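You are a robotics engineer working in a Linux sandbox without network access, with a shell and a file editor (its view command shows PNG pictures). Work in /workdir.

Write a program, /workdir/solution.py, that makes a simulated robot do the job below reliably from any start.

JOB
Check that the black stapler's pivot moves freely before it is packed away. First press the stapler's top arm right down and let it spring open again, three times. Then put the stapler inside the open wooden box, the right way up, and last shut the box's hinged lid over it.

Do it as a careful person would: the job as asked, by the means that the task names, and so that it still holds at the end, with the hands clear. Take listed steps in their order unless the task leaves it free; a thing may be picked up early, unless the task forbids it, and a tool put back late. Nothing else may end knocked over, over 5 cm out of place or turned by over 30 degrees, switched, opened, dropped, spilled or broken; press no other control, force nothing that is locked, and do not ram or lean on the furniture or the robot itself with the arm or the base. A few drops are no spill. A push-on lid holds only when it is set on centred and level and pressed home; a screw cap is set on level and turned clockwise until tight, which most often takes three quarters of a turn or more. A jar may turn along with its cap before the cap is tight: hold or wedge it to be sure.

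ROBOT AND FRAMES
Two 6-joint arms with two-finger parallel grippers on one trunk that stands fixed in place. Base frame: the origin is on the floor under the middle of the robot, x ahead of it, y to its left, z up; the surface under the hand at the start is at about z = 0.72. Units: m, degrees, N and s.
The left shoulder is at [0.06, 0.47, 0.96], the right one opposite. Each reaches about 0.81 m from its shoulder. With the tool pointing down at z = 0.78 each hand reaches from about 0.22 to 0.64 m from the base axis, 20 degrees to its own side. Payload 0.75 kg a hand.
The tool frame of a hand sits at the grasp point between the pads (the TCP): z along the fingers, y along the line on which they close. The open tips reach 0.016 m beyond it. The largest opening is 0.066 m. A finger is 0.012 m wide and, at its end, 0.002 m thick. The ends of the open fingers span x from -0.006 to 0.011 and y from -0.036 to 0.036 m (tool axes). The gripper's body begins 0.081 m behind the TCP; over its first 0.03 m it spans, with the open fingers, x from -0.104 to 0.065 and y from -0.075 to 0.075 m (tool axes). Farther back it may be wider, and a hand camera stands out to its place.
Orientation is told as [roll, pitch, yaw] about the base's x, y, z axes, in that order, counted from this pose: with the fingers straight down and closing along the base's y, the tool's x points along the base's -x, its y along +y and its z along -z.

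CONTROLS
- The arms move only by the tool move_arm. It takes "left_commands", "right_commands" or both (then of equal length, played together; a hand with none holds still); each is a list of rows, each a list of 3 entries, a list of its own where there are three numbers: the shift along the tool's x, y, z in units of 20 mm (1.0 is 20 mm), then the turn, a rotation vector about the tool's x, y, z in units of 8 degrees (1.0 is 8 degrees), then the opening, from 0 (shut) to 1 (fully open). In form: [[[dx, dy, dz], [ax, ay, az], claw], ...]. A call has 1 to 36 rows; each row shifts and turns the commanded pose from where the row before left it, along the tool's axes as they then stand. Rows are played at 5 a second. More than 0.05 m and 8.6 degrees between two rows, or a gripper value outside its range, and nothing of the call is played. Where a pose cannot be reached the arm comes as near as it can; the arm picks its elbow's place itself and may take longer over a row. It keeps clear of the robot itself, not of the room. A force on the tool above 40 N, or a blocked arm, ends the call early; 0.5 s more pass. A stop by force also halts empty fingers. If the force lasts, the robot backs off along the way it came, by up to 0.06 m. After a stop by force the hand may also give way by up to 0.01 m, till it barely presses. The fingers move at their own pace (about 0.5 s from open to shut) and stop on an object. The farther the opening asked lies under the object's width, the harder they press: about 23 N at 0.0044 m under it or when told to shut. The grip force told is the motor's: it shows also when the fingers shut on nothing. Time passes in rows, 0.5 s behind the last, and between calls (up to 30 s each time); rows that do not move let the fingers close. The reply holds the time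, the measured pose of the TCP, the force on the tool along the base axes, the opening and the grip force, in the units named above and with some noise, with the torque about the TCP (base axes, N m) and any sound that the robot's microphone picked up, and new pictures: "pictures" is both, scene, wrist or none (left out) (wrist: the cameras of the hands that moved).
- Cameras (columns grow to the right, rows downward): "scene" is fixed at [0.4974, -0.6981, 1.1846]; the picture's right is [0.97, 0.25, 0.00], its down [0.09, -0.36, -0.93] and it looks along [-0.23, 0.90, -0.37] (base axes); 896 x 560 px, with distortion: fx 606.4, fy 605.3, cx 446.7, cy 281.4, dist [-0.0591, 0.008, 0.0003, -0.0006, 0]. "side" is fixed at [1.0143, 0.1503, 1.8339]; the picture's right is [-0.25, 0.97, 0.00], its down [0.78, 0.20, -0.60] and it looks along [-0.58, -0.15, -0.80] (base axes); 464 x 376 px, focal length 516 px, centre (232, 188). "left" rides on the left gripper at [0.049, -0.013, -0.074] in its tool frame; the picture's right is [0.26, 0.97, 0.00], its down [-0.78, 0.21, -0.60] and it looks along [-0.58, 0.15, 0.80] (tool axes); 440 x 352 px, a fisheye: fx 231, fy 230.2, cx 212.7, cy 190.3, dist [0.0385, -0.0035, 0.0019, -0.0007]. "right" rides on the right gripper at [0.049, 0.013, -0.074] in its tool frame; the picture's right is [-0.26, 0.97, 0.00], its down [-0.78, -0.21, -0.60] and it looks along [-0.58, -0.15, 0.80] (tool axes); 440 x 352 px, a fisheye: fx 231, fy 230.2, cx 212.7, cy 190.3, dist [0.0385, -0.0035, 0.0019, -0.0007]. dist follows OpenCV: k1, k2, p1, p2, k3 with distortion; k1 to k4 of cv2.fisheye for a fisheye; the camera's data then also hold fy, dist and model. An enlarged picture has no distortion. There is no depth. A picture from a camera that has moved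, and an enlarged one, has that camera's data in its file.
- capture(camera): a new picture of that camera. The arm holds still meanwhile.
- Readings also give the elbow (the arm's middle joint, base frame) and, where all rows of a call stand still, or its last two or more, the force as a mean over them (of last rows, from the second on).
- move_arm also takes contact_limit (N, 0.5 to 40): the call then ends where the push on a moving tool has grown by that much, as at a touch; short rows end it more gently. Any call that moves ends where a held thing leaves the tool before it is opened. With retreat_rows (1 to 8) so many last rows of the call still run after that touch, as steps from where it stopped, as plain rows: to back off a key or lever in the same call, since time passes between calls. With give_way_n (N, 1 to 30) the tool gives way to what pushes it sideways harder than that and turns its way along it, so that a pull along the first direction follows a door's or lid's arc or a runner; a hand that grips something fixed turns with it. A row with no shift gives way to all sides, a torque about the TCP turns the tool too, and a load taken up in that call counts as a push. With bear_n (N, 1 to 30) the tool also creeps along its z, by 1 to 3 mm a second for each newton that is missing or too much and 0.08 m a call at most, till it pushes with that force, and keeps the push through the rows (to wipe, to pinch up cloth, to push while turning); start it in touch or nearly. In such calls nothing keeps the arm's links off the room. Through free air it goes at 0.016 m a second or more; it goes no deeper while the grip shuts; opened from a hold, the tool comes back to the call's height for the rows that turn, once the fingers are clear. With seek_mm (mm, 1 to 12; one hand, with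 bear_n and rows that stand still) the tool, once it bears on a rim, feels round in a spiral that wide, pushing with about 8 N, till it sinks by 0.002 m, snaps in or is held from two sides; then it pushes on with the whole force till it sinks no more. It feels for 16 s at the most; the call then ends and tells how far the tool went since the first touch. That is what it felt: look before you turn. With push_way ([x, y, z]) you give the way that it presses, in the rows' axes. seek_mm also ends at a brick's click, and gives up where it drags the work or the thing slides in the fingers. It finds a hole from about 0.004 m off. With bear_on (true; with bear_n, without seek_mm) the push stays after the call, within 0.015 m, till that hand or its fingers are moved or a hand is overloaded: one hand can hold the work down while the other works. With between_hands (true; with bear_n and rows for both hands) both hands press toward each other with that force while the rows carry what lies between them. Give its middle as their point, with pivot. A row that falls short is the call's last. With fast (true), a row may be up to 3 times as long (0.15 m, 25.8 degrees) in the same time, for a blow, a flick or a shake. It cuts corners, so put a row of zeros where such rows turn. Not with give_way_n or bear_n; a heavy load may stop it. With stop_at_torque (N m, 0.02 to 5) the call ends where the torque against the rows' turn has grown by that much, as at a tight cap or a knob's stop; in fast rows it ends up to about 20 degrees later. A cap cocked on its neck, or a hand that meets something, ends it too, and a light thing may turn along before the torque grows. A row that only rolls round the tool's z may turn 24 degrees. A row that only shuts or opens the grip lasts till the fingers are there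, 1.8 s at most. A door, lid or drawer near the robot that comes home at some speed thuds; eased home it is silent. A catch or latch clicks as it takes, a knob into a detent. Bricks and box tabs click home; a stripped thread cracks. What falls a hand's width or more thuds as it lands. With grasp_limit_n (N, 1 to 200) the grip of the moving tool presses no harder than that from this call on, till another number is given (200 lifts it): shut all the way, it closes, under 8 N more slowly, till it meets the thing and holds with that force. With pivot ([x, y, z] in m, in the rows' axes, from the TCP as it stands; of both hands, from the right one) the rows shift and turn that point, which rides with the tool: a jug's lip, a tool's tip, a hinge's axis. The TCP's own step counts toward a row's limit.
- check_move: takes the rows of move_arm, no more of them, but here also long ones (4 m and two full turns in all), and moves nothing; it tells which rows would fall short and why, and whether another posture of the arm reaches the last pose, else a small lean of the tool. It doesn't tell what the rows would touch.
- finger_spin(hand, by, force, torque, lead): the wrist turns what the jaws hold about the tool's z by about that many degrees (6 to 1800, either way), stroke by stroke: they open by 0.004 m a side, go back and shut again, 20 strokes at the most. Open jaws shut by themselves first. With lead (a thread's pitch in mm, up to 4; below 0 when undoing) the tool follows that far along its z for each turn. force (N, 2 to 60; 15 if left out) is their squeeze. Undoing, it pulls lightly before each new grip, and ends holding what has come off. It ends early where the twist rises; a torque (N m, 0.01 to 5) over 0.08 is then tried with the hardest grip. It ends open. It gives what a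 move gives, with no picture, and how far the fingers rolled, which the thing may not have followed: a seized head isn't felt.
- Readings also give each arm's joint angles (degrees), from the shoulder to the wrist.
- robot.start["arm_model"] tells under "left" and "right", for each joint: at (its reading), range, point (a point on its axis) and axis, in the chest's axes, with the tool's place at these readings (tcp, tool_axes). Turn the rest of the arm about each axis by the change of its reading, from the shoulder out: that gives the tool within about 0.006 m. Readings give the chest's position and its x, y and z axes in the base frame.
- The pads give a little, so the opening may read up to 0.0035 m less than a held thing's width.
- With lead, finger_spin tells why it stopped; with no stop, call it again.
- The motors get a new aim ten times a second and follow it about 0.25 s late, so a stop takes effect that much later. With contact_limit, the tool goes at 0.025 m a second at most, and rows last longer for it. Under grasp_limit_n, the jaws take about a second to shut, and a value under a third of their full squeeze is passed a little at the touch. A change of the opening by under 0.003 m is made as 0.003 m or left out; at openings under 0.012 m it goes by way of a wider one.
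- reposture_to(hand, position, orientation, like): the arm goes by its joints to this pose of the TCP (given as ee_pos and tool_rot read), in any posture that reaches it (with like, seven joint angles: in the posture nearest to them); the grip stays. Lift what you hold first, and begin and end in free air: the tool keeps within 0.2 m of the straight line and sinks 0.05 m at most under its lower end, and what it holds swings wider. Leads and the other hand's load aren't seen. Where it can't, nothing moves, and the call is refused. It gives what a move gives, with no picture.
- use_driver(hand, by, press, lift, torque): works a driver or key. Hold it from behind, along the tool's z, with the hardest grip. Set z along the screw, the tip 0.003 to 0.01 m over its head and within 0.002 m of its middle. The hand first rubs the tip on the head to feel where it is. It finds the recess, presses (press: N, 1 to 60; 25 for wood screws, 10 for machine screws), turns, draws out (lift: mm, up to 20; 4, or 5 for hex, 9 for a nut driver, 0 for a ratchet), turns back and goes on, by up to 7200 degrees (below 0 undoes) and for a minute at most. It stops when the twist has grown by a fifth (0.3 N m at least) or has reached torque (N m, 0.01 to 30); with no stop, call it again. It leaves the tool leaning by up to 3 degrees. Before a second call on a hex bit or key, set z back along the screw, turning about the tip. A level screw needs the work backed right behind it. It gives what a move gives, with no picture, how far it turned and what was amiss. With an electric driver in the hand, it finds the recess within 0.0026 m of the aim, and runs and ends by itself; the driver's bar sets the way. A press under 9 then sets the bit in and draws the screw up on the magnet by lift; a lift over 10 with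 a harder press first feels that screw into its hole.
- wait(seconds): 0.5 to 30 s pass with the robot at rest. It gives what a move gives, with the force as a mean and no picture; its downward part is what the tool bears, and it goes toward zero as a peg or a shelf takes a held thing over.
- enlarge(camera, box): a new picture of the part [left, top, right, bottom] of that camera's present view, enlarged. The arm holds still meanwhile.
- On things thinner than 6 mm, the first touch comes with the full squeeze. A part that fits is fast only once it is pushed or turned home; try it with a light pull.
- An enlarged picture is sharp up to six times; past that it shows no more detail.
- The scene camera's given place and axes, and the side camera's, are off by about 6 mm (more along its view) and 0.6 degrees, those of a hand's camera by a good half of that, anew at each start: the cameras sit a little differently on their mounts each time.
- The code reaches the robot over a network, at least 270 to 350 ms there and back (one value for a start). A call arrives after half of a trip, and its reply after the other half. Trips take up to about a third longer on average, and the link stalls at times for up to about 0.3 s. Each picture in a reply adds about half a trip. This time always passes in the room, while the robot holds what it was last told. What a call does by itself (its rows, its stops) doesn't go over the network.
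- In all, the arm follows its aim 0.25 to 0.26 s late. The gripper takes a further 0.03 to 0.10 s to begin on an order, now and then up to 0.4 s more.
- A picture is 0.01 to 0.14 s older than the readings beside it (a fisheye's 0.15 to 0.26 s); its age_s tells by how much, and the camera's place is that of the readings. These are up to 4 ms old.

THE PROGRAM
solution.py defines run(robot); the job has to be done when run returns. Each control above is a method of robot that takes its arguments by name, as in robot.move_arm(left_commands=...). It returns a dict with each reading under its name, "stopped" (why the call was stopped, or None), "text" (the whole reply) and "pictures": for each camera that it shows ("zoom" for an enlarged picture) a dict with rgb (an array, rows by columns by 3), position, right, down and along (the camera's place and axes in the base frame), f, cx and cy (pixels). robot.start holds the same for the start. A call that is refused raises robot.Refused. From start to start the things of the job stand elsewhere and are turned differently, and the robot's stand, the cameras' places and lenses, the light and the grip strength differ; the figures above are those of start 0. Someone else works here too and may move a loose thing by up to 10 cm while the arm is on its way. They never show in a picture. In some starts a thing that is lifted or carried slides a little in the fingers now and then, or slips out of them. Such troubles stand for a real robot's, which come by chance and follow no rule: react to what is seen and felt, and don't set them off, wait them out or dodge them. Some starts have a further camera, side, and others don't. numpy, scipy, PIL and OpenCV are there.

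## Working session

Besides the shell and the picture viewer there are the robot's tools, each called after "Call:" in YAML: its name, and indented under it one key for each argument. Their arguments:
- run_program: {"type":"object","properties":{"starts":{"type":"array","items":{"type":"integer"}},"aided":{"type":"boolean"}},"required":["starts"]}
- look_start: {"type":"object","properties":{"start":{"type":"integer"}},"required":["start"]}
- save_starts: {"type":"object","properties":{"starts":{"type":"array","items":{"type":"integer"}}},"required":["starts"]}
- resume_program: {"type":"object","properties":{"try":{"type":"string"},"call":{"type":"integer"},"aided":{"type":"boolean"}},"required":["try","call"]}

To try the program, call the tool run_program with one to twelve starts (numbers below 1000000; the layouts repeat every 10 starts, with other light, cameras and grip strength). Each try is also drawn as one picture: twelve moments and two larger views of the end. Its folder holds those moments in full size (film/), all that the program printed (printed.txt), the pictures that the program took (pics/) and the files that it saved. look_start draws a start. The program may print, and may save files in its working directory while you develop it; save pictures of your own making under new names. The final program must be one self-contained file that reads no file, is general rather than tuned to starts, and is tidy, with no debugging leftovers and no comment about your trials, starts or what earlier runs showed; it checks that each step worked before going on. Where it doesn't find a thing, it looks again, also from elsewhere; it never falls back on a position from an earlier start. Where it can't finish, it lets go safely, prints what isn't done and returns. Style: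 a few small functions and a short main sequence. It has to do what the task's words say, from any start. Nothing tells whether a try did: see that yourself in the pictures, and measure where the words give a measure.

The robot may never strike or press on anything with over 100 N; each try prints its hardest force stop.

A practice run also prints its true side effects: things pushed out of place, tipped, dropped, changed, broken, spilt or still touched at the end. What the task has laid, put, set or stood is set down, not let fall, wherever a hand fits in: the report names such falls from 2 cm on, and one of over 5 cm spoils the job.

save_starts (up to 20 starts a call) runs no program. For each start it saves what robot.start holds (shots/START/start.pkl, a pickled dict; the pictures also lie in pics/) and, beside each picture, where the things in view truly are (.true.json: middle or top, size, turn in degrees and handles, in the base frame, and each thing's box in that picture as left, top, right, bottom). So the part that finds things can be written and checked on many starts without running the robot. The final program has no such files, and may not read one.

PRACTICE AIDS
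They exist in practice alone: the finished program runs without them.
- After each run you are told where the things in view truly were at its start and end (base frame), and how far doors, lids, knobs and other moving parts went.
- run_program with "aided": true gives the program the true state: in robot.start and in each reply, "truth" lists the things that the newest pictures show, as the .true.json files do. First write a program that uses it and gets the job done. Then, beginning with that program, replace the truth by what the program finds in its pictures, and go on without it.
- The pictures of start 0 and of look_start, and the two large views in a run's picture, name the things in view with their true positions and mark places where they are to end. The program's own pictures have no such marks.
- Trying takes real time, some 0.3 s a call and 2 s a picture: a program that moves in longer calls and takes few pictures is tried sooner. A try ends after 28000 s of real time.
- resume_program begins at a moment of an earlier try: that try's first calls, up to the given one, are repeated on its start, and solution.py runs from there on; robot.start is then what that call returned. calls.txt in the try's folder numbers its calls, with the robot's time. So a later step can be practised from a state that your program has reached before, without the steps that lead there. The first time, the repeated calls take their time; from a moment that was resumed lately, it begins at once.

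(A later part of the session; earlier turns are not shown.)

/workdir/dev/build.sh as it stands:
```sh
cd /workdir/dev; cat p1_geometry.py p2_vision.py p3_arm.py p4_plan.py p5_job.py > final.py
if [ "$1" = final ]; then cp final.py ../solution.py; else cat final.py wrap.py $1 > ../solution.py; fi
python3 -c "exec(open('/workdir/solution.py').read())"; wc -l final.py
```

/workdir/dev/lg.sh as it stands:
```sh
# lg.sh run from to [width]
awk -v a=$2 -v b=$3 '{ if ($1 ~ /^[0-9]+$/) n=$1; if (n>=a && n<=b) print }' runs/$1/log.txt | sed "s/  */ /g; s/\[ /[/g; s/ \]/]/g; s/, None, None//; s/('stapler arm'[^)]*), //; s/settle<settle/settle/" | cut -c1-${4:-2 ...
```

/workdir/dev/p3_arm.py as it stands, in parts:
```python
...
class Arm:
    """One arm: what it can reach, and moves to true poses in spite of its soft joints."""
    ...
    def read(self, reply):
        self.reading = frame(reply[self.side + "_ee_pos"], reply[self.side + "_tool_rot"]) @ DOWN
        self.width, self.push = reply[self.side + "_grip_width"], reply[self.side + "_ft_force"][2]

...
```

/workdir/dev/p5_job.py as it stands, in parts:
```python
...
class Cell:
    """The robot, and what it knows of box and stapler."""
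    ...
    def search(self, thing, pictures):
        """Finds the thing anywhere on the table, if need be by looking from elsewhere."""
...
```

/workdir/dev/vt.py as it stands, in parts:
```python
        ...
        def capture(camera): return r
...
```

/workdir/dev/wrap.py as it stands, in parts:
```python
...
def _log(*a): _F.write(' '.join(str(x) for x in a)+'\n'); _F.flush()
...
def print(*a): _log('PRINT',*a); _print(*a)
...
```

```bash
cd /workdir; for s in 18 19 21 22 8; do echo == $s; grep -n "thud" -A1 runs/013_start$s/log.txt | grep -v "thud\|--" | cut -c1-150; grep "put_down" runs/013_start$s/log.txt | tail -9 | sed "s/  */ /g"| cut -c1-150; done
```

```text
== 18
30- 28 t=42 l feel<press_once at [0.3469 0.1522 0.7782] lag [ 5.7 -2.1  9.9 -0.8 -1.1  0.1] F [0.0, 1.7, 10.6] w 0.0095 span 0.418 
58- 55 t=73 l feel<press_once at [0.3441 0.1518 0.7778] lag [ 5.9 -3.1 10.4 -0.9 -1.   0.1] F [3.0, -0.3, 10.6] w 0.0105 span 0.418 
85- 81 t=102 l feel<press_once at [0.3414 0.1525 0.7782] lag [ 5.8 -1.7  9.3 -0.6 -0.9  0.2] F [1.5, 0.9, 10.1] w 0.01 span 0.415 
152-147 t=199 l shut_lid<attempt at [0.3725 0.0547 0.8351] lag [ 2.5  2.5 -2.1  0.4  0.1 -0.1] F [0.3, 3.5, 0.0] w 0.064 span 0.449 
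127 t=162 l feel<put_down at [0.4786 0.0103 0.7731] lag [-2.3 1.4 -0.5 0.7 0.4 -0.3] F [-14.9, 15.3, 4.7] w 0.0329 span 0.546 
128 t=163 l feel<put_down at [0.48 0.0088 0.7721] lag [-0.9 -0.1 2. 0.3 0.2 -0.3] F [-14.1, 14.7, 7.1] w 0.0329 span 0.547 
129 t=164 l feel<put_down at [0.4813 0.0074 0.7715] lag [ 0.4 -1.5 4.9 -0.2 -0.1 -0.1] F [-6.1, 4.5, 7.4] w 0.0329 span 0.547 
130 t=165 l feel<put_down at [0.4812 0.0073 0.769 ] lag [ 0.3 -1.6 5.9 -0.1 -0.1 -0.1] F [-9.9, 10.7, 7.1] w 0.0329 span 0.547 
131 t=166 l feel<put_down at [0.482 0.0067 0.7674] lag [ 1.1 -2.2 7.7 -0.3 -0.3 -0. ] F [-7.6, 9.0, 6.5] w 0.0329 span 0.547 
132 t=167 l feel<put_down at [0.482 0.0064 0.7663] lag [ 1.1 -2.4 10.1 -0.4 -0.4 -0. ] F [-10.6, 11.6, 9.5] w 0.0329 span 0.547 
133 t=169 l grip<put_down at [0.4821 0.0065 0.7663] lag [ 1.2 -2.4 10.1 -0.5 -0.4 -0.1] F [5.6, -6.3, 0.3] w 0.0448 span 0.547 
134 t=172 l lift<put_down at [0.4778 0.0098 0.8462] lag [ -4.4 3.3 -27.1 1.8 1.7 -0.4] F [-1.6, 1.4, -8.4] w 0.0448 span 0.555 
135 t=173 l grip<put_down at [0.4782 0.0096 0.8477] lag [ -4. 3.1 -25.6 1.8 1.8 -0.4] F [-3.2, 1.9, -7.8] w 0.0659 span 0.555 
== 19
30- 28 t=50 l feel<press_once at [0.2758 0.1267 0.7807] lag [ 1.8 -2.6  9.1 -0.4 -0.2  0.1] F [-3.4, 2.0, 12.4] w 0.0103 span 0.428 
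57- 54 t=81 l feel<press_once at [0.2773 0.1242 0.7813] lag [ 1.6 -3.4 10.3 -0.5 -0.6  0.4] F [-5.1, 5.4, 13.5] w 0.0106 span 0.43 
84- 80 t=111 l feel<press_once at [0.2775 0.1243 0.7809] lag [ 1.7 -3.5 10.2 -0.9 -0.5  0.5] F [-1.6, -0.4, 12.7] w 0.0103 span 0.433 
148-144 t=218 l shut_lid<attempt at [ 0.3632 -0.0455  0.8383] lag [ 3.1 -0.1  3.5 -0.3 -0.4  0.1] F [-4.9, 24.2, 4.7] w 0.0642 span 0.565 
125 t=184 l feel<put_down at [ 0.4542 -0.0131 0.7893] lag [0.4 2.4 0.3 0.5 0.4 0.2] F [-13.3, 17.3, 2.9] w 0.035 span 0.57 
126 t=185 l feel<put_down at [ 0.4543 -0.0132 0.7855] lag [ 0.5 2.3 -0. 0.5 0.4 0.2] F [-10.4, 15.3, 3.0] w 0.035 span 0.57 
127 t=186 l feel<put_down at [ 0.4548 -0.0144 0.7847] lag [1. 1.1 2.7 0.2 0.2 0.2] F [-3.4, 5.3, 2.3] w 0.035 span 0.57 
128 t=187 l feel<put_down at [ 0.4542 -0.0138 0.78 ] lag [0.4 1.7 1.5 0.3 0.3 0.2] F [-11.9, 16.0, 3.6] w 0.035 span 0.57 
129 t=188 l feel<put_down at [ 0.4551 -0.0151 0.7792] lag [ 1.4 0.4 4.2 -0.1 0.1 0.2] F [-5.0, 6.4, 5.0] w 0.035 span 0.57 
130 t=189 l feel<put_down at [ 0.4552 -0.0152 0.7786] lag [1.5 0.3 7.1 0. 0. 0.3] F [-15.8, 21.4, 7.7] w 0.035 span 0.57 
131 t=192 l grip<put_down at [ 0.4553 -0.0152 0.7787] lag [1.6 0.3 7.2 0. 0. 0.3] F [-6.1, 9.8, -0.8] w 0.0449 span 0.57 
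132 t=194 l lift<put_down at [ 0.454 -0.0124 0.8594] lag [ -1.5 3. -26.4 2.1 1.4 0. ] F [0.0, 0.1, -8.0] w 0.0449 span 0.582 
133 t=196 l grip<put_down at [ 0.454 -0.013 0.8623] lag [ -1.5 2.4 -23.5 1.9 1.3 0.1] F [13.8, -19.9, -3.0] w 0.066 span 0.582 
== 21
30- 28 t=49 l feel<press_once at [0.2507 0.2411 0.7769] lag [ 1.8 -3.1  8.3 -0.5 -0.1 -0.1] F [-2.0, 2.8, 18.4] w 0.0103 span 0.312 
55- 52 t=76 l feel<press_once at [0.2499 0.2397 0.7765] lag [ 2.7 -4.8  6.2 -0.6 -0.3 -0.1] F [1.0, -2.6, 10.2] w 0.0097 span 0.314 
82- 78 t=106 l feel<press_once at [0.2511 0.2398 0.7757] lag [ 3.  -4.8  8.4 -0.6 -0.6  0.1] F [-0.7, -1.5, 12.3] w 0.0106 span 0.316 
146-141 t=206 l shut_lid<attempt at [0.416  0.184  0.8251] lag [ 0.2  0.1 -9.1  1.   0.6 -0. ] F [6.8, -9.4, -8.2] w 0.0642 span 0.362 
121 t=162 l feel<put_down at [0.4901 0.103 0.78 ] lag [0.5 0. 2.1 0.2 0. 0.1] F [-1.0, 1.6, 3.1] w 0.0349 span 0.523 
122 t=163 l feel<put_down at [0.49 0.1028 0.7766] lag [ 0.4 -0.2 2.2 0.2 0. 0.2] F [-1.8, 1.6, 2.4] w 0.0349 span 0.523 
123 t=164 l feel<put_down at [0.4903 0.1026 0.7732] lag [ 0.7 -0.4 2.3 0.2 0. 0.2] F [-1.6, 3.1, 2.5] w 0.0349 span 0.524 
124 t=166 l feel<put_down at [0.4901 0.1028 0.7719] lag [ 0.5 -0.2 4.5 0.2 0. 0.2] F [-2.9, 3.2, 3.9] w 0.0349 span 0.523 
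125 t=167 l feel<put_down at [0.4903 0.1016 0.7703] lag [ 0.6 -1.3 6.4 -0. -0.1 0. ] F [-8.2, 5.8, 6.0] w 0.0349 span 0.523 
126 t=168 l feel<put_down at [0.4905 0.1009 0.7686] lag [ 0.8 -2. 8.2 -0.1 -0.2 0.1] F [-12.1, 9.5, 8.2] w 0.0349 span 0.523 
127 t=169 l grip<put_down at [0.4895 0.1017 0.7629] lag [-0.1 -1.3 2.5 0.2 0.2 0. ] F [-11.5, 9.1, 4.1] w 0.045 span 0.524 
128 t=172 l lift<put_down at [0.486 0.1035 0.8499] lag [ -3.1 2. -20.1 1.4 1.8 0.1] F [-1.2, 1.0, -7.4] w 0.045 span 0.537 
129 t=174 l grip<put_down at [0.4863 0.1023 0.8518] lag [ -2.8 0.8 -18.2 1.1 1.7 0. ] F [12.0, -8.4, -5.0] w 0.066 span 0.537 
== 22
34- 33 t=58 r feel<press_once at [ 0.3244 -0.0745  0.7779] lag [ 5.3  2.1  8.4  0.6 -0.9  0.1] F [2.9, 1.6, 9.8] w 0.0107 span 0.442 
63- 61 t=90 r feel<press_once at [ 0.3242 -0.0745  0.7776] lag [ 6.4  2.2  9.2  0.5 -1.1 -0.1] F [0.7, -0.8, 11.4] w 0.0105 span 0.45 
90- 87 t=120 r feel<press_once at [ 0.3229 -0.0745  0.7776] lag [ 6.1  0.7  7.2  0.3 -1.  -0.1] F [3.2, 0.0, 10.2] w 0.0097 span 0.453 
158-153 t=218 r shut_lid<attempt at [ 0.2393 -0.2003  0.8259] lag [18.   0.3 -6.6 -0.3 -0.3  0.3] F [4.6, 10.2, -5.3] w 0.064 span 0.301 
133 t=178 r feel<put_down at [ 0.2915 -0.2255 0.7809] lag [ 2.3 2.3 3.4 0.1 -0.5 -0.1] F [1.3, 2.6, 3.8] w 0.0351 span 0.383 
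134 t=179 r feel<put_down at [ 0.2918 -0.2258 0.7768] lag [ 2.6 2. 2.8 0.1 -0.5 -0.1] F [-0.2, 1.6, 3.2] w 0.0351 span 0.383 
135 t=180 r feel<put_down at [ 0.2918 -0.2258 0.7733] lag [ 2.6 2. 2.7 0.3 -0.5 -0.2] F [1.7, 3.0, 3.4] w 0.0351 span 0.383 
136 t=181 r feel<put_down at [ 0.2917 -0.2263 0.7692] lag [ 2.5 1.5 2.2 0.1 -0.5 -0.1] F [0.1, 1.6, 3.7] w 0.0351 span 0.383 
137 t=182 r feel<put_down at [ 0.2915 -0.2267 0.7669] lag [ 2.3 1.1 3.4 0.1 -0.5 -0. ] F [-2.4, -0.5, 5.6] w 0.0351 span 0.383 
138 t=184 r feel<put_down at [ 0.2915 -0.2265 0.7656] lag [ 2.3 1.3 5.6 0.1 -0.5 -0.1] F [-0.3, 2.0, 10.3] w 0.0351 span 0.383 
139 t=185 r grip<put_down at [ 0.2923 -0.2264 0.7628] lag [ 3.1 1.4 2.7 0.4 -0.6 -0.1] F [-1.6, -2.7, 4.4] w 0.0449 span 0.382 
140 t=188 r lift<put_down at [ 0.2911 -0.2309 0.8584] lag [ -1.2 -4.3 -11.2 -1.8 0.9 -0.2] F [-1.7, -1.4, -9.3] w 0.0449 span 0.395 
141 t=189 r grip<put_down at [ 0.2913 -0.2296 0.8611] lag [-1.1 -3. -8.6 -1.4 0.7 -0. ] F [5.0, 5.1, -5.2] w 0.0659 span 0.396 
== 8
29- 27 t=44 l feel<press_once at [0.3495 0.1564 0.7737] lag [ 5.6 -1.6  8.4 -0.2 -1.  -0. ] F [-1.8, 4.4, 9.6] w 0.0094 span 0.414 
58- 55 t=75 l feel<press_once at [0.3487 0.1569 0.7726] lag [ 6.7 -1.8 11.  -0.5 -1.1 -0. ] F [0.1, 2.3, 14.3] w 0.0105 span 0.413 
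85- 81 t=105 l feel<press_once at [0.3462 0.1579 0.7729] lag [ 5.9 -1.4  7.5 -0.3 -1.  -0.1] F [2.0, 1.3, 9.1] w 0.01 span 0.414 
153-149 t=204 l shut_lid<attempt at [0.3867 0.0287 0.8266] lag [ 3.2 -0.1 -7.7  0.4 -0.  -0.3] F [5.5, -8.5, -4.2] w 0.0643 span 0.43 
128 t=165 l feel<put_down at [0.4774 0.0052 0.7753] lag [ 0.9 -0.7 -0.2 0.5 0.2 0.1] F [-3.7, 4.2, 1.7] w 0.0341 span 0.559 
129 t=166 l feel<put_down at [0.4782 0.0049 0.7729] lag [ 1.7 -1. 0.9 0.5 0.1 0.2] F [0.3, 0.6, 2.5] w 0.0341 span 0.559 
130 t=167 l feel<put_down at [0.4781 0.0048 0.7706] lag [ 1.6 -1.1 2.1 0.4 0. 0.1] F [-5.0, 5.5, 5.6] w 0.0341 span 0.559 
131 t=168 l feel<put_down at [0.4784 0.0041 0.7704] lag [ 1.9 -1.8 5.4 0.1 -0.1 0. ] F [-0.4, 0.5, 6.8] w 0.0341 span 0.558 
132 t=170 l feel<put_down at [0.4788 0.0034 0.7689] lag [ 2.3 -2.5 7.4 -0.1 -0.2 0.1] F [-1.3, 1.2, 7.4] w 0.0341 span 0.558 
133 t=171 l feel<put_down at [0.4796 0.003 0.7669] lag [ 3.1 -2.9 8.9 -0.3 -0.3 0.3] F [1.8, -1.3, 8.5] w 0.0341 span 0.559 
134 t=172 l grip<put_down at [0.4796 0.003 0.7671] lag [ 3.1 -2.9 9.1 -0.3 -0.3 0.3] F [-5.1, 5.2, -1.0] w 0.0451 span 0.559 
135 t=175 l lift<put_down at [0.4768 0.0061 0.8453] lag [ -2.6 3.1 -28.7 2. 1.6 -0.3] F [-2.3, 2.0, -9.2] w 0.0451 span 0.569 
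136 t=177 l grip<put_down at [0.477 0.006 0.8466] lag [ -2.4 3. -27.4 1.9 1.5 -0.3] F [-2.0, 1.1, -8.1] w 0.066 span 0.569 
```

```bash
cd /workdir; cat > dev/x_noside.py <<'E'

_ci=Cell.__init__
def _cinit(s,r):
    _ci(s,r); s.fixed=['scene']
Cell.__init__=_cinit
E
cat > dev/x_squeeze.py <<'E'

_fe=Arm.feel
def _feel(s,*a,**k):
    out=_fe(s,*a,**k)
    if s.load is not None:
        r=s.robot.capture(camera=s.side); t=r.get('truth'); t=t.get('things',t) if isinstance(t,dict) else t
        _log('SQUEEZE',[x for x in t or [] if 'stapler' in x['name']])
    return out
Arm.feel=_feel
E
cat dev/x_noside.py dev/x_squeeze.py > dev/x.py; sh dev/build.sh x.py
```

```text
1094 final.py
```

Call:
run_program:
  starts: [23,24,25,26,27,28]
  aided: true

```text
start 23: the program ran to its end; ended at 209 s after 136 calls; force stops 0; side effects: none; picture: runs/014_start23/film.png
truly, at the start (base frame, m): stapler arm middle [0.29, 0.184, 0.761], turned to -0.0 degrees (shut 0.0, open 9.0); stapler middle [0.289, 0.183, 0.736], turned 32.0 degrees; block box top [0.601, 0.086, 0.726], turned -104.0 degrees; block box lid middle [0.623, 0.176, 0.858], turned to 104.0 degrees (shut 0.0, open 104.0); eraser middle [0.448, 0.378, 0.726], turned -135.0 degrees; block box middle [0.601, 0.086, 0.754], turned -104.0 degrees; USB cable connector middle [0.452, -0.301, 0.723], turned -135.0 degrees; USB cable connector middle [0.528, -0.293, 0.723], turned 45.0 degrees; USB cable middle [0.53, -0.304, 0.722]
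truly, at the end (base frame, m): stapler arm middle [0.601, 0.082, 0.767], turned to -0.0 degrees (shut 0.0, open 9.0); stapler middle [0.603, 0.081, 0.742], turned 174.0 degrees; block box top [0.601, 0.086, 0.726], turned -104.0 degrees; block box lid middle [0.6, 0.085, 0.792], turned to -0.0 degrees (shut 0.0, open 104.0); USB cable connector middle [0.452, -0.301, 0.723], turned -135.0 degrees; eraser middle [0.448, 0.378, 0.726], turned -135.0 degrees; USB cable connector middle [0.528, -0.293, 0.723], turned 45.0 degrees; USB cable middle [0.53, -0.304, 0.722]
truly, parts that move: stapler arm turns from 0 (shut) to 9 (open) degrees: -0 at the start, -0 to 9 on the way, -0 at the end; block box lid turns from 0 (shut) to 104 (open) degrees: 104 at the start, -0 to 104 on the way, -0 at the end

start 24: the program ran to its end; ended at 206 s after 145 calls; force stops 0; side effects: none; picture: runs/014_start24/film.png
truly, at the start (base frame, m): stapler arm middle [0.246, 0.247, 0.761], turned to -0.0 degrees (shut 0.0, open 9.0); stapler middle [0.247, 0.247, 0.736], turned -147.0 degrees; block box top [0.468, 0.04, 0.726], turned -109.0 degrees; block box lid middle [0.498, 0.126, 0.858], turned to 104.0 degrees (shut 0.0, open 104.0); block box middle [0.468, 0.04, 0.754], turned -109.0 degrees; eraser middle [0.447, 0.376, 0.726], turned -135.0 degrees
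truly, at the end (base frame, m): stapler arm middle [0.469, 0.035, 0.767], turned to -0.0 degrees (shut 0.0, open 9.0); stapler middle [0.468, 0.035, 0.742], turned -5.0 degrees; block box top [0.469, 0.04, 0.726], turned -109.0 degrees; block box lid middle [0.468, 0.038, 0.792], turned to -0.0 degrees (shut 0.0, open 104.0); USB cable connector middle [0.452, -0.301, 0.723], turned -135.0 degrees; USB cable connector middle [0.528, -0.293, 0.723], turned 45.0 degrees; USB cable middle [0.53, -0.304, 0.722]; eraser middle [0.447, 0.376, 0.726], turned -135.0 degrees
truly, parts that move: stapler arm turns from 0 (shut) to 9 (open) degrees: -0 at the start, -0 to 9 on the way, -0 at the end; block box lid turns from 0 (shut) to 104 (open) degrees: 104 at the start, -0 to 104 on the way, -0 at the end
test_pivot: the stapler is not where it was
test_pivot: the stapler is not where it was

start 25: the program ran to its end; ended at 232 s after 165 calls; force stops 0; side effects: none; picture: runs/014_start25/film.png
truly, at the start (base frame, m): stapler arm middle [0.316, 0.185, 0.761], turned to -0.0 degrees (shut 0.0, open 9.0); stapler middle [0.317, 0.186, 0.736], turned -137.0 degrees; block box top [0.482, -0.061, 0.726], turned -117.0 degrees; block box lid middle [0.524, 0.021, 0.858], turned to 104.0 degrees (shut 0.0, open 104.0); block box middle [0.482, -0.061, 0.754], turned -117.0 degrees; eraser middle [0.441, 0.229, 0.726], turned -135.0 degrees
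truly, at the end (base frame, m): stapler arm middle [0.359, 0.138, 0.761], turned to -0.0 degrees (shut 0.0, open 9.0); stapler middle [0.36, 0.139, 0.736], turned -108.0 degrees; block box top [0.482, -0.061, 0.726], turned -117.0 degrees; block box lid middle [0.524, 0.021, 0.858], turned to 104.0 degrees (shut 0.0, open 104.0); eraser middle [0.441, 0.229, 0.726], turned -135.0 degrees
truly, parts that move: stapler arm turns from 0 (shut) to 9 (open) degrees: -0 at the start, -0 to 9 on the way, -0 at the end; block box lid turns from 0 (shut) to 104 (open) degrees: 104 at the start, 104 to 104 on the way, 104 at the end
test_pivot: the stapler's arm was not felt to go right down
test_pivot: the stapler is not where it was
test_pivot: the stapler's arm was not felt to go right down
test_pivot: the stapler is not where it was
test_pivot: the stapler's arm was not felt to go right down
test_pivot: the stapler is not where it was
test_pivot: the stapler's arm was not felt to go right down
test_pivot: the stapler is not where it was
Not done: press the stapler three times; put it in the box; shut the lid

start 26: the program ran to its end; ended at 195 s after 132 calls; force stops 0; side effects: none; picture: runs/014_start26/film.png
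truly, at the start (base frame, m): stapler arm middle [0.362, 0.127, 0.761], turned to -0.0 degrees (shut 0.0, open 9.0); stapler middle [0.362, 0.129, 0.736], turned -96.0 degrees; block box top [0.561, -0.072, 0.726], turned -57.0 degrees; block box lid middle [0.511, 0.005, 0.858], turned to 104.0 degrees (shut 0.0, open 104.0); block box middle [0.561, -0.072, 0.754], turned -57.0 degrees; eraser middle [0.522, 0.327, 0.726], turned -135.0 degrees
truly, at the end (base frame, m): stapler arm middle [0.564, -0.073, 0.767], turned to -0.0 degrees (shut 0.0, open 9.0); stapler middle [0.565, -0.072, 0.742], turned -131.0 degrees; block box top [0.561, -0.072, 0.726], turned -57.0 degrees; block box lid middle [0.563, -0.074, 0.792], turned to -0.0 degrees (shut 0.0, open 104.0); eraser middle [0.522, 0.327, 0.726], turned -135.0 degrees
truly, parts that move: stapler arm turns from 0 (shut) to 9 (open) degrees: -0 at the start, -0 to 9 on the way, -0 at the end; block box lid turns from 0 (shut) to 104 (open) degrees: 104 at the start, -0 to 104 on the way, -0 at the end

start 27: the program ran to its end; ended at 227 s after 168 calls; force stops 0; side effects: none; picture: runs/014_start27/film.png
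truly, at the start (base frame, m): stapler arm middle [0.367, 0.123, 0.761], turned to -0.0 degrees (shut 0.0, open 9.0); stapler middle [0.368, 0.124, 0.736], turned -148.0 degrees; block box top [0.438, -0.034, 0.726], turned -139.0 degrees; block box lid middle [0.507, 0.027, 0.858], turned to 104.0 degrees (shut 0.0, open 104.0); eraser middle [0.363, 0.293, 0.726], turned -135.0 degrees; block box middle [0.438, -0.034, 0.754], turned -139.0 degrees; USB cable connector middle [0.452, -0.301, 0.723], turned -135.0 degrees; USB cable connector middle [0.528, -0.293, 0.723], turned 45.0 degrees; USB cable middle [0.53, -0.304, 0.722]
truly, at the end (base frame, m): stapler arm middle [0.44, -0.035, 0.767], turned to -0.0 degrees (shut 0.0, open 9.0); stapler middle [0.442, -0.036, 0.742], turned 141.0 degrees; block box top [0.438, -0.034, 0.726], turned -139.0 degrees; block box lid middle [0.437, -0.035, 0.792], turned to -0.0 degrees (shut 0.0, open 104.0); eraser middle [0.363, 0.293, 0.726], turned -135.0 degrees; USB cable connector middle [0.452, -0.301, 0.723], turned -135.0 degrees; USB cable connector middle [0.528, -0.293, 0.723], turned 45.0 degrees; USB cable middle [0.53, -0.304, 0.722]; block box middle [0.438, -0.034, 0.754], turned -139.0 degrees
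truly, parts that move: stapler arm turns from 0 (shut) to 9 (open) degrees: -0 at the start, -0 to 9 on the way, -0 at the end; block box lid turns from 0 (shut) to 104 (open) degrees: 104 at the start, -0 to 104 on the way, -0 at the end
test_pivot: the stapler is not where it was

start 28: the program ran to its end; ended at 190 s after 134 calls; force stops 0; side effects: none; picture: runs/014_start28/film.png
truly, at the start (base frame, m): stapler arm middle [0.298, 0.153, 0.761], turned to -0.0 degrees (shut 0.0, open 9.0); stapler middle [0.299, 0.154, 0.736], turned -173.0 degrees; block box top [0.478, 0.007, 0.726], turned -158.0 degrees; block box lid middle [0.563, 0.041, 0.858], turned to 104.0 degrees (shut 0.0, open 104.0); block box middle [0.478, 0.007, 0.754], turned -158.0 degrees
truly, at the end (base frame, m): stapler arm middle [0.481, 0.013, 0.767], turned to -0.0 degrees (shut 0.0, open 9.0); stapler middle [0.482, 0.012, 0.742], turned 124.0 degrees; block box top [0.481, 0.01, 0.726], turned -160.0 degrees; block box lid middle [0.479, 0.01, 0.792], turned to -0.0 degrees (shut 0.0, open 104.0); eraser middle [0.444, 0.405, 0.726], turned -135.0 degrees; USB cable connector middle [0.523, -0.301, 0.723], turned -135.0 degrees
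truly, parts that move: stapler arm turns from 0 (shut) to 9 (open) degrees: -0 at the start, -0 to 9 on the way, -0 at the end; block box lid turns from 0 (shut) to 104 (open) degrees: 104 at the start, -0 to 104 on the way, -0 at the end
```

```bash
cd /workdir; sh dev/lg.sh 014_start25 0 100 230| grep -v "settle"; grep SQUEEZE runs/014_*/log.txt | cut -c1-900
```

```text
 1 t=2 l travel<park at [0.3031 0.2793 1.0567] lag [3.1 -2.7 -3.3 0.4 0.9 -0.1] F [10.7, -8.9, 5.1] w 0.066 span 0.431 
 2 t=5 r travel<park at [0.3011 -0.2806 1.0594] lag [1.1 1.4 -0.6 -0. 0.4 0.1] F [10.7, 9.9, 6.4] w 0.066 span 0.429 
 3 SEE box [0.4813 -0.0521 0.72 0. 0. -116.6] [0.69] [290] ev 111 others []
 3 SEE stapler [0.3117 0.2053 0.72 0. -0. -135.4] [0.77] [130] ev 60 others []
 3 SEE stapler [0.3114 0.2063 0.72 0. -0. -135.4] [0.77] [130] ev 61 others [(19, 185)]
 4 t=14 r travel<park at [0.1999 -0.2821 1.0626] lag [-0.1 -0.1 2.6 0.1 0.2 -0.1] F [7.6, 8.1, 7.1] w 0.066 span 0.383 
 5 t=18 l travel<hover at [0.3479 0.2381 0.8863] lag [2.5 -1.7 6.4 -0.5 -0.6 -0.1] F [1.3, -0.8, 6.2] w 0.066 span 0.39 
 truth [('stapler', [0.317, 0.186, 0.736], -137.0, 0), ('block box', [0.482, -0.061, 0.754], -117.0, 0)]
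 7 SEE stapler [0.3229 0.194 0.72 0. -0. -135.6] [0.76 0.75] [130 88] ev 94 others [] [-3.1 -1.8 -4. 9.1 7. 5.3]
 truth [('stapler', [0.317, 0.186, 0.736], -137.0, 0), ('block box', [0.482, -0.061, 0.754], -117.0, 0)]
 15 SEE stapler [0.3154 0.189 0.72 0. -0. -134.9] [0.75 0.77] [124 84] ev 92 others [] [-1.4 -1.2 -4.2 8.9 9.7 9.7]
 16 t=30 l grip<press_once at [0.3571 0.2294 0.8056] lag [1.9 -3.4 5.9 -0.8 -0.3 -0.1] F [-0.4, 0.0, 5.9] w 0.0102 span 0.405 
 18 t=32 l feel<_feel at [0.349 0.2223 0.7982] lag [2.4 -2.2 5. -0.6 -0.1 0.2] F [1.5, -0.4, 4.8] w 0.0102 span 0.399 
 19 t=33 l feel<_feel at [0.3497 0.2219 0.7963] lag [3.1 -2.5 6.6 -0.7 -0.4 0.4] F [1.1, -0.4, 5.7] w 0.0102 span 0.399 
 20 t=34 l feel<_feel at [0.35 0.2219 0.793] lag [3.4 -2.5 6.8 -0.7 -0.4 0.4] F [2.2, -1.9, 6.6] w 0.0102 span 0.398 
 21 t=35 l feel<_feel at [0.3499 0.2217 0.7892] lag [3.2 -2.7 6.5 -0.7 -0.5 0.4] F [3.5, -1.7, 6.2] w 0.0102 span 0.398 
 22 t=36 l feel<_feel at [0.3498 0.222 0.7847] lag [3.2 -2.4 5.5 -0.6 -0.3 0.4] F [0.2, 0.0, 6.3] w 0.0102 span 0.398 
 23 t=38 l feel<_feel at [0.3499 0.2217 0.7818] lag [3.3 -2.7 6.1 -0.7 -0.4 0.5] F [1.4, 0.3, 5.1] w 0.0102 span 0.397 
 24 t=39 l feel<_feel at [0.35 0.2218 0.7784] lag [3.4 -2.6 6.2 -0.6 -0.3 0.4] F [1.6, 0.2, 5.9] w 0.0102 span 0.398 
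 25 t=40 l feel<_feel at [0.3504 0.2216 0.7742] lag [3.7 -2.8 5.5 -0.6 -0.4 0.5] F [0.9, -0.4, 6.0] w 0.0102 span 0.397 
 26 t=41 l feel<_feel at [0.3499 0.2218 0.7708] lag [3.3 -2.6 5.6 -0.6 -0.3 0.4] F [-0.6, 0.4, 5.9] w 0.0102 span 0.397 
 27 t=42 l feel<_feel at [0.35 0.2218 0.7675] lag [3.4 -2.6 5.8 -0.6 -0.3 0.4] F [-0.2, 0.1, 6.3] w 0.0102 span 0.397 
 28 t=43 l feel<_feel at [0.3501 0.2215 0.7644] lag [3.5 -2.9 6.2 -0.7 -0.3 0.5] F [1.0, -0.8, 5.4] w 0.0102 span 0.397 
 29 t=44 l feel<_feel at [0.35 0.2215 0.7603] lag [3.3 -3. 5.6 -0.6 -0.4 0.5] F [0.9, 0.3, 5.4] w 0.0102 span 0.397 
 30 t=46 l lift<press_once at [0.3453 0.2243 0.8106] lag [-4. 2.7 -12. 0.9 1.6 -0.1] F [-0.4, 0.1, -9.9] w 0.0102 span 0.402 
PRINT test_pivot: the stapler's arm was not felt to go right down
 31 t=47 l grip<withdraw at [0.3453 0.2235 0.8115] lag [-4. 2. -11.1 0.7 1.6 -0.1] F [4.1, -3.5, -7.8] w 0.0452 span 0.403 
 32 t=49 l lift<withdraw at [0.3422 0.2246 0.8797] lag [-2.5 1.1 -12.4 0.5 1.2 -0.2] F [-0.1, -1.0, -9.3] w 0.0452 span 0.42 
 33 t=53 l travel<park at [0.3008 0.2806 1.0561] lag [1.1 -1.4 -4. 0.4 0.9 0.3] F [12.0, -8.9, 5.8] w 0.0452 span 0.445 
 34 SEE box [0.4829 -0.0478 0.72 -0. 0. -116.2] [0.67] [290] ev 105 others []
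 34 SEE stapler [0.3615 0.1633 0.72 0. -0. -105.5] [0.77] [83] ev 38 others [(-17, 48)]
 34 SEE stapler [0.3609 0.1659 0.72 0. -0. -105.8] [0.77] [88] ev 41 others [(10, 150)]
 35 t=60 l travel<hover at [0.3744 0.2099 0.8875] lag [0.7 -2.1 7.7 -0.5 -0.3 -0.1] F [2.0, -0.9, 5.7] w 0.066 span 0.441 
 truth [('stapler', [0.365, 0.14, 0.736], -107.0, 0), ('block box', [0.482, -0.061, 0.754], -117.0, 0)]
 37 SEE stapler [0.3758 0.1482 0.72 -0. 0. -105.9] [0.76 0.79] [60 79] ev 63 others [] [-3.2 -2.1 -4.3 10.6 9.2 8.]
PRINT test_pivot: the stapler is not where it was
 38 t=63 l travel<hover at [0.3884 0.1922 0.887] lag [0.3 -2. 7.2 -0.4 -0.4 -0.1] F [1.7, -1.9, 5.3] w 0.066 span 0.467 
 truth [('stapler', [0.365, 0.14, 0.736], -107.0, 0), ('block box', [0.482, -0.061, 0.754], -117.0, 0)]
 40 SEE stapler [0.3742 0.1456 0.72 0. 0. -105.7] [0.76 0.77] [60 87] ev 62 others [] [-3.3 -0.1 -4.2 10.5 9.6 18.2]
 truth [('stapler', [0.365, 0.14, 0.736], -107.0, 0), ('block box', [0.482, -0.061, 0.754], -117.0, 0)]
 47 SEE stapler [0.3693 0.1396 0.72 0. 0. -105.4] [0.75 0.77] [60 83] ev 65 others [] [-1.6 -1.5 -4.4 10.4 10. 15.6]
 48 t=74 l grip<press_once at [0.385 0.1896 0.8109] lag [0.7 -3.8 5.9 -0.6 -0.2 -0.2] F [-0.6, 0.0, 4.6] w 0.0098 span 0.446 
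 50 t=76 l feel<_feel at [0.3808 0.1856 0.7973] lag [0.2 -0.9 4. -0.4 0.1 -0.] F [-11.0, 11.1, 2.1] w 0.0098 span 0.449 
 51 t=77 l feel<_feel at [0.3804 0.1858 0.7948] lag [-0.1 -0.8 4.9 -0.2 0.3 -0.] F [-6.8, 7.1, 4.3] w 0.0098 span 0.45 
 52 t=78 l feel<_feel at [0.3808 0.1853 0.7916] lag [0.3 -1.3 5.2 -0.3 0.2 -0.] F [-4.6, 4.8, 5.3] w 0.0098 span 0.45 
 53 t=79 l feel<_feel at [0.3812 0.185 0.7874] lag [0.7 -1.6 4.5 -0.3 0.2 -0.] F [-4.8, 4.7, 3.8] w 0.0098 span 0.45 
 54 t=80 l feel<_feel at [0.3819 0.1843 0.7848] lag [1.4 -2.2 5.5 -0.4 0.1 -0.] F [-2.1, 2.2, 5.0] w 0.0098 span 0.45 
 55 t=81 l feel<_feel at [0.3827 0.1836 0.7818] lag [2.1 -2.9 6. -0.5 -0.1 -0.] F [0.4, -0.9, 5.8] w 0.0098 span 0.45 
 56 t=82 l feel<_feel at [0.3831 0.1833 0.7789] lag [2.5 -3.2 6.6 -0.5 -0.2 0.1] F [1.6, 0.2, 6.3] w 0.0098 span 0.45 
 57 t=83 l feel<_feel at [0.3837 0.1834 0.7759] lag [3. -3.1 7.1 -0.6 -0.4 -0.] F [2.3, -1.0, 6.9] w 0.0098 span 0.449 
 58 t=84 l feel<_feel at [0.3839 0.184 0.7727] lag [3.2 -2.5 7.4 -0.5 -0.4 -0.] F [-2.5, 4.3, 8.4] w 0.0098 span 0.449 
 59 t=85 l feel<_feel at [0.3842 0.1842 0.7701] lag [3.5 -2.3 8.3 -0.5 -0.5 -0.] F [1.4, 1.0, 8.6] w 0.01 span 0.449 
 60 t=86 l feel<_feel at [0.3848 0.184 0.7678] lag [4. -2.5 9.5 -0.5 -0.6 -0.] F [2.5, 0.7, 10.2] w 0.01 span 0.449 
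 61 t=88 l feel<_feel at [0.3854 0.1845 0.7638] lag [4.6 -2. 9. -0.5 -0.7 0.1] F [2.8, 1.0, 10.1] w 0.0101 span 0.449 
 62 t=88 l feel<_feel at [0.3856 0.1843 0.7632] lag [4.8 -2.2 11.9 -0.6 -0.7 0.1] F [0.3, 3.3, 15.4] w 0.0104 span 0.449 
 63 t=91 l lift<press_once at [0.3791 0.1871 0.8109] lag [-5.3 2.5 -14.7 1.2 1.8 -0.1] F [0.0, 0.4, -9.3] w 0.0098 span 0.455 
 64 t=93 l travel<hover at [0.3792 0.184 0.8814] lag [-2.3 -1.8 1.4 0.1 0.2 0.1] F [3.9, -5.2, 1.8] w 0.066 span 0.466 
 truth [('stapler', [0.364, 0.14, 0.736], -107.0, 0), ('block box', [0.482, -0.061, 0.754], -117.0, 0)]
 66 SEE stapler [0.3699 0.1425 0.72 0. 0. -105.7] [0.76 0.76] [62 91] ev 68 others [] [-1.2 0.5 -4.5 10.5 9.7 18.1]
 truth [('stapler', [0.364, 0.14, 0.736], -107.0, 0), ('block box', [0.482, -0.061, 0.754], -117.0, 0)]
 73 SEE stapler [0.3665 0.1397 0.72 0. 0. -105.2] [0.74 0.78] [62 89] ev 69 others [] [-0.3 -1.2 -4.7 10.4 10.1 14.7]
 74 t=104 l grip<press_once at [0.3831 0.1878 0.8113] lag [1.4 -3.2 4.8 -0.6 -0.3 0.] F [1.3, -1.7, 4.4] w 0.0098 span 0.436 
 76 t=106 l feel<_feel at [0.3766 0.1874 0.7972] lag [-1.5 0.7 2.6 -0.5 0.1 0.1] F [-9.2, 9.7, 4.2] w 0.0098 span 0.437 
 77 t=108 l feel<_feel at [0.3773 0.187 0.794] lag [-0.8 0.3 2.9 -0.4 0.1 0.1] F [-11.4, 9.9, 3.5] w 0.0098 span 0.437 
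 78 t=108 l feel<_feel at [0.377 0.1869 0.7911] lag [-1.1 0.1 3.4 -0.2 0.3 0.1] F [-10.0, 9.0, 4.4] w 0.0098 span 0.438 
 79 t=110 l feel<_feel at [0.3777 0.1863 0.7883] lag [-0.4 -0.5 4.2 -0.2 0.2 0.1] F [-7.4, 6.6, 5.3] w 0.0098 span 0.438 
 80 t=111 l feel<_feel at [0.3781 0.1862 0.7851] lag [-0.1 -0.6 4.5 -0.2 0.1 0.1] F [-6.9, 6.4, 4.6] w 0.0098 span 0.438 
 81 t=112 l feel<_feel at [0.3789 0.1854 0.7825] lag [0.7 -1.3 5.4 -0.4 -0. 0.2] F [-2.1, 4.8, 5.2] w 0.0098 span 0.438 
 82 t=113 l feel<_feel at [0.3795 0.185 0.7796] lag [1.2 -1.7 6. -0.4 -0.1 0.2] F [-1.1, 1.3, 5.5] w 0.0098 span 0.438 
 83 t=114 l feel<_feel at [0.3795 0.185 0.7766] lag [1.3 -1.7 6.5 -0.4 -0.1 0.1] F [-3.3, 2.7, 6.3] w 0.0098 span 0.438 
 84 t=115 l feel<_feel at [0.3805 0.1848 0.7737] lag [2.2 -1.9 7.1 -0.5 -0.3 -0.] F [-1.0, 1.9, 7.3] w 0.0098 span 0.438 
 85 t=116 l feel<_feel at [0.381 0.1849 0.7707] lag [2.6 -1.8 7.7 -0.5 -0.4 -0.] F [1.1, 1.0, 9.1] w 0.01 span 0.438 
 86 t=117 l feel<_feel at [0.3816 0.1851 0.7683] lag [3.2 -1.6 8.8 -0.5 -0.4 -0.] F [2.1, 1.6, 9.1] w 0.01 span 0.438 
 87 t=118 l feel<_feel at [0.382 0.1851 0.7658] lag [3.6 -1.5 9.8 -0.6 -0.6 0.] F [2.3, 0.6, 10.1] w 0.01 span 0.437 
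 !! heard: thud
 88 t=119 l feel<_feel at [0.3823 0.1853 0.7628] lag [3.9 -1.3 10.3 -0.6 -0.6 0.] F [0.6, 2.2, 12.1] w 0.0101 span 0.437 
 89 t=121 l lift<press_once at [0.3767 0.1873 0.8103] lag [-5.1 1.5 -15. 1.1 1.7 -0.1] F [0.1, -0.1, -8.4] w 0.0098 span 0.444 
PRINT test_pivot: the stapler's arm was not felt to go right down
 90 t=123 l grip<withdraw at [0.3779 0.1877 0.8117] lag [-4. 1.9 -13.6 1.2 1.4 -0.1] F [5.2, -3.1, -7.6] w 0.0448 span 0.444 
 91 t=125 l lift<withdraw at [0.3734 0.1899 0.8781] lag [-4.2 1.8 -14.3 0.7 1.3 0.] F [0.7, -0.2, -10.0] w 0.0448 span 0.459 
 92 t=130 l travel<park at [0.2999 0.2814 1.0561] lag [-0. -0.8 -4.2 0.3 0.8 0.1] F [12.4, -8.8, 5.9] w 0.0448 span 0.448 
 93 SEE box [0.483 -0.0466 0.72 0. 0. -116.4] [0.66] [290] ev 105 others []
 93 SEE stapler [0.3597 0.1624 0.72 0. -0. -106.3] [0.79] [88] ev 41 others []
 93 SEE stapler [0.3594 0.1637 0.72 0. -0. -106.3] [0.79] [88] ev 43 others [(10, 150)]
 94 t=135 l travel<hover at [0.3736 0.2069 0.8874] lag [0.6 -2.9 7.4 -0.8 -0.4 -0.2] F [1.6, -1.3, 6.5] w 0.0658 span 0.444 
 truth [('stapler', [0.363, 0.14, 0.736], -108.0, 0), ('block box', [0.482, -0.061, 0.754], -117.0, 0)]
 96 SEE stapler [0.3731 0.1457 0.72 -0. -0. -106.2] [0.76 0.77] [64 82] ev 64 others [] [-2.3 -2.5 -4.5 12.2 9.9 10.2]
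PRINT test_pivot: the stapler is not where it was
 97 t=138 l travel<hover at [0.3863 0.1888 0.8888] lag [0.4 -2.6 8.8 -0.4 -0.5 -0.1] F [0.9, -1.7, 6.3] w 0.0658 span 0.464 
 truth [('stapler', [0.363, 0.14, 0.736], -108.0, 0), ('block box', [0.482, -0.061, 0.754], -117.0, 0)]
 99 SEE stapler [0.3711 0.1426 0.72 0. 0. -105.9] [0.76 0.77] [65 100] ev 71 others [] [-1.8 -1.4 -4. 12.2 11.3 19.6]
runs/014_start23/log.txt:SQUEEZE [{'name': 'stapler arm', 'centre': [0.603, 0.083, 0.762], 'handles': [[0.645, 0.078, 0.773]], 'moves': 'turns', 'axis': [0.11, 0.99, -0.03], 'pivot': [0.544, 0.089, 0.75], 'now': 5.3, 'shut_open': [0.0, 9.0]}, {'name': 'stapler', 'centre': [0.603, 0.082, 0.742], 'size': [0.15, 0.038, 0.032], 'yaw': 174.0, 'tilt': 2, 'foot_top_z': [0.726, 0.759]}]
runs/014_start24/log.txt:SQUEEZE [{'name': 'stapler arm', 'centre': [0.47, 0.034, 0.766], 'handles': [[0.428, 0.036, 0.779]], 'moves': 'turns', 'axis': [-0.04, -1.0, 0.06], 'pivot': [0.528, 0.031, 0.751], 'now': 1.9, 'shut_open': [0.0, 9.0]}, {'name': 'stapler', 'centre': [0.469, 0.032, 0.743], 'size': [0.15, 0.038, 0.032], 'yaw': -2.0, 'tilt': 3, 'foot_top_z': [0.726, 0.76]}]
runs/014_start26/log.txt:SQUEEZE [{'name': 'stapler arm', 'centre': [0.564, -0.072, 0.766], 'handles': [[0.591, -0.041, 0.781]], 'moves': 'turns', 'axis': [-0.75, 0.66, -0.01], 'pivot': [0.526, -0.116, 0.75], 'now': 0.7, 'shut_open': [0.0, 9.0]}, {'name': 'stapler', 'centre': [0.565, -0.071, 0.742], 'size': [0.15, 0.038, 0.032], 'yaw': -131.0, 'tilt': 0, 'foot_top_z': [0.726, 0.758]}]
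runs/014_start27/log.txt:SQUEEZE [{'name': 'stapler arm', 'centre': [0.44, -0.039, 0.763], 'handles': [[0.473, -0.067, 0.77]], 'moves': 'turns', 'axis': [0.66, 0.75, 0.05], 'pivot': [0.395, 0.001, 0.756], 'now': 7.6, 'shut_open': [0.0, 9.0]}, {'name': 'stapler', 'centre': [0.44, -0.037, 0.745], 'size': [0.15, 0.038, 0.032], 'yaw': 139.0, 'tilt': 4, 'foot_top_z': [0.725, 0.766]}]
runs/014_start28/log.txt:SQUEEZE [{'name': 'stapler arm', 'centre': [0.478, 0.009, 0.765], 'handles': [[0.503, -0.025, 0.778]], 'moves': 'turns', 'axis': [0.81, 0.59, 0.02], 'pivot': [0.444, 0.056, 0.75], 'now': 2.3, 'shut_open': [0.0, 9.0]}, {'name': 'stapler', 'centre': [0.479, 0.009, 0.742], 'size': [0.15, 0.038, 0.032], 'yaw': 126.0, 'tilt': 1, 'foot_top_z': [0.726, 0.759]}]
```

```bash
cd /workdir; cat > dev/zs.py <<'E'
import sys,glob,re,numpy as np
for d in sorted(sum([glob.glob(f'runs/{a}*') for a in sys.argv[1:]],[])):
    L=open(d+'/log.txt').read().split('\n'); err=None; out=[]; prev=None; errs=[]
    for i,l in enumerate(L):
        if ' SEE ' in l:
            g=re.findall(r'\[([^\[\]]*)\]',l)
            if l.rstrip().endswith(']') and len(g[-1].split())==6 and '(' not in g[-1]: err=np.array(g[-1].split(),float); errs.append(err[5])
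        if 'lift<press_once' in l:
            p=L[i-1] if 'feel' in L[i-1] else L[i-2]
            z=float(re.search(r'at \[([^\]]*)\]',p).group(1).split()[2]); F=float(re.search(r'F \[([^\]]*)\]',p).group(1).split(',')[2])
            if F>14.9: out.append(f'{(z-0.7786)*1000:5.1f}/{err[5]:5.1f}/{err[5]+(z-0.7786)*1000:5.1f}')
    print(d[5:].ljust(12),' | '.join(out),'   all',np.round(errs).astype(int).tolist())
E
python3 dev/zs.py 012 013 014; sh dev/lg.sh 014_start27 120 160 | grep "feel\|put_down\|SEE" | cut -c1-170
```

```text
122 SEE stapler [0.4089 0.1592 0.72 -0. 0. -147.4] [0.71 0.72] [115 88] ev 83 others [] [-0.9 1.1 -0.2 -1.9 5. 3.3]
130 SEE stapler [0.4076 0.1602 0.72 0. -0. -147.3] [0.7 0.66] [89 67] ev 59 others [] [-0.9 2.1 0.6 -2. 4.2 2.2]
133 SEE stapler [0.4049 0.1641 0.8039 0. -1. -148.] [0.71 0.67] [98 71] ev 65 others [] [-0.7 -0.2 0.1 -2.7 3.1 2.5]
136 SEE box [0.442 -0.0335 0.72 -0. 0. -138.7] [0.67 0.58] [176 38] ev 75 others [] [-0.7 -0.2 0.1 -2.7 3.1 2.5]
136 SEE stapler [0.4394 -0.0371 0.8185 1.7 -5.1 138.8] [0.32 0.67] [54 70] ev 26 others [] [0.3 -2.5 -0.1 -2.4 4.4 1.9]
144 t=183 l feel<_feel at [0.4334 -0.0274 0.7979] lag [1.9 0.8 -0.1 0.3 -0.1 0.3] F [-3.1, 4.8, 3.9] w 0.0348 span 0.536 
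145 t=184 l feel<_feel at [0.4335 -0.0278 0.7953] lag [2. 0.4 0.9 0.2 -0.3 0.3] F [-1.4, 2.0, 3.3] w 0.0348 span 0.536 
146 t=185 l feel<_feel at [0.4336 -0.0281 0.7934] lag [2.1 0.1 2.5 0.2 -0.3 0.3] F [-6.1, 9.7, 5.4] w 0.0348 span 0.536 
147 t=186 l feel<_feel at [0.4333 -0.028 0.7892] lag [1.8 0.1 1.8 0.2 -0.2 0.2] F [-8.4, 13.6, 6.0] w 0.0348 span 0.536 
148 t=187 l feel<_feel at [0.4338 -0.0289 0.7882] lag [2.3 -0.7 4.2 -0.1 -0.4 0.2] F [-2.2, 4.2, 5.7] w 0.0348 span 0.535 
149 t=188 l feel<_feel at [0.4341 -0.0289 0.7853] lag [2.6 -0.7 4.8 -0.1 -0.4 0.3] F [-4.3, 6.4, 7.3] w 0.0348 span 0.536 
150 t=189 l feel<_feel at [0.4338 -0.0288 0.7813] lag [2.2 -0.6 4.3 -0. -0.3 0.3] F [-7.0, 10.2, 7.0] w 0.0348 span 0.536 
151 t=190 l feel<_feel at [0.434 -0.0292 0.7783] lag [2.4 -1. 4.8 -0. -0.3 0.3] F [-7.0, 11.5, 7.0] w 0.0348 span 0.536 
152 t=191 l feel<_feel at [0.4339 -0.0292 0.7752] lag [2.3 -1. 5.2 -0. -0.3 0.3] F [-7.2, 11.9, 8.1] w 0.0348 span 0.536 
154 t=194 l grip<put_down at [0.434 -0.0293 0.7751] lag [2.4 -1.1 5.1 -0.1 -0.4 0.3] F [3.1, -4.3, 0.4] w 0.0451 span 0.536 
155 t=197 l lift<put_down at [0.433 -0.0251 0.8545] lag [-1. 4.2 -27.4 2.1 0.9 0.2] F [-0.9, 2.7, -9.3] w 0.0451 span 0.545 
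156 t=198 l grip<put_down at [0.4334 -0.0261 0.8571] lag [-0.6 3.2 -24.8 1.9 1. 0.3] F [-2.6, 3.7, -8.5] w 0.066 span 0.546 
158 SEE box [0.443 -0.0292 0.72 -0. -0. -139.4] [0.75 0.52] [190 99] ev 105 others [] [-1.6 -1. 0.4 -0.2 1.7 7.7]
158 SEE stapler [0.4452 -0.0349 0.7265 -0. -0. 141.8] [0.43 0.68] [34 86] ev 35 others [(-19, 184), (26, 167)] [-1.4 -1.4 0.4 -0.7 2.2 6.9]Traceback (most recent call last):
  File "/workdir/dev/zs.py", line 3, in <module>
    L=open(d+'/log.txt').read().split('\n'); err=None; out=[]; prev=None; errs=[]
      ~~~~^^^^^^^^^^^^^^
FileNotFoundError: [Errno 2] No such file or directory: 'runs/012_start16/log.txt'
```

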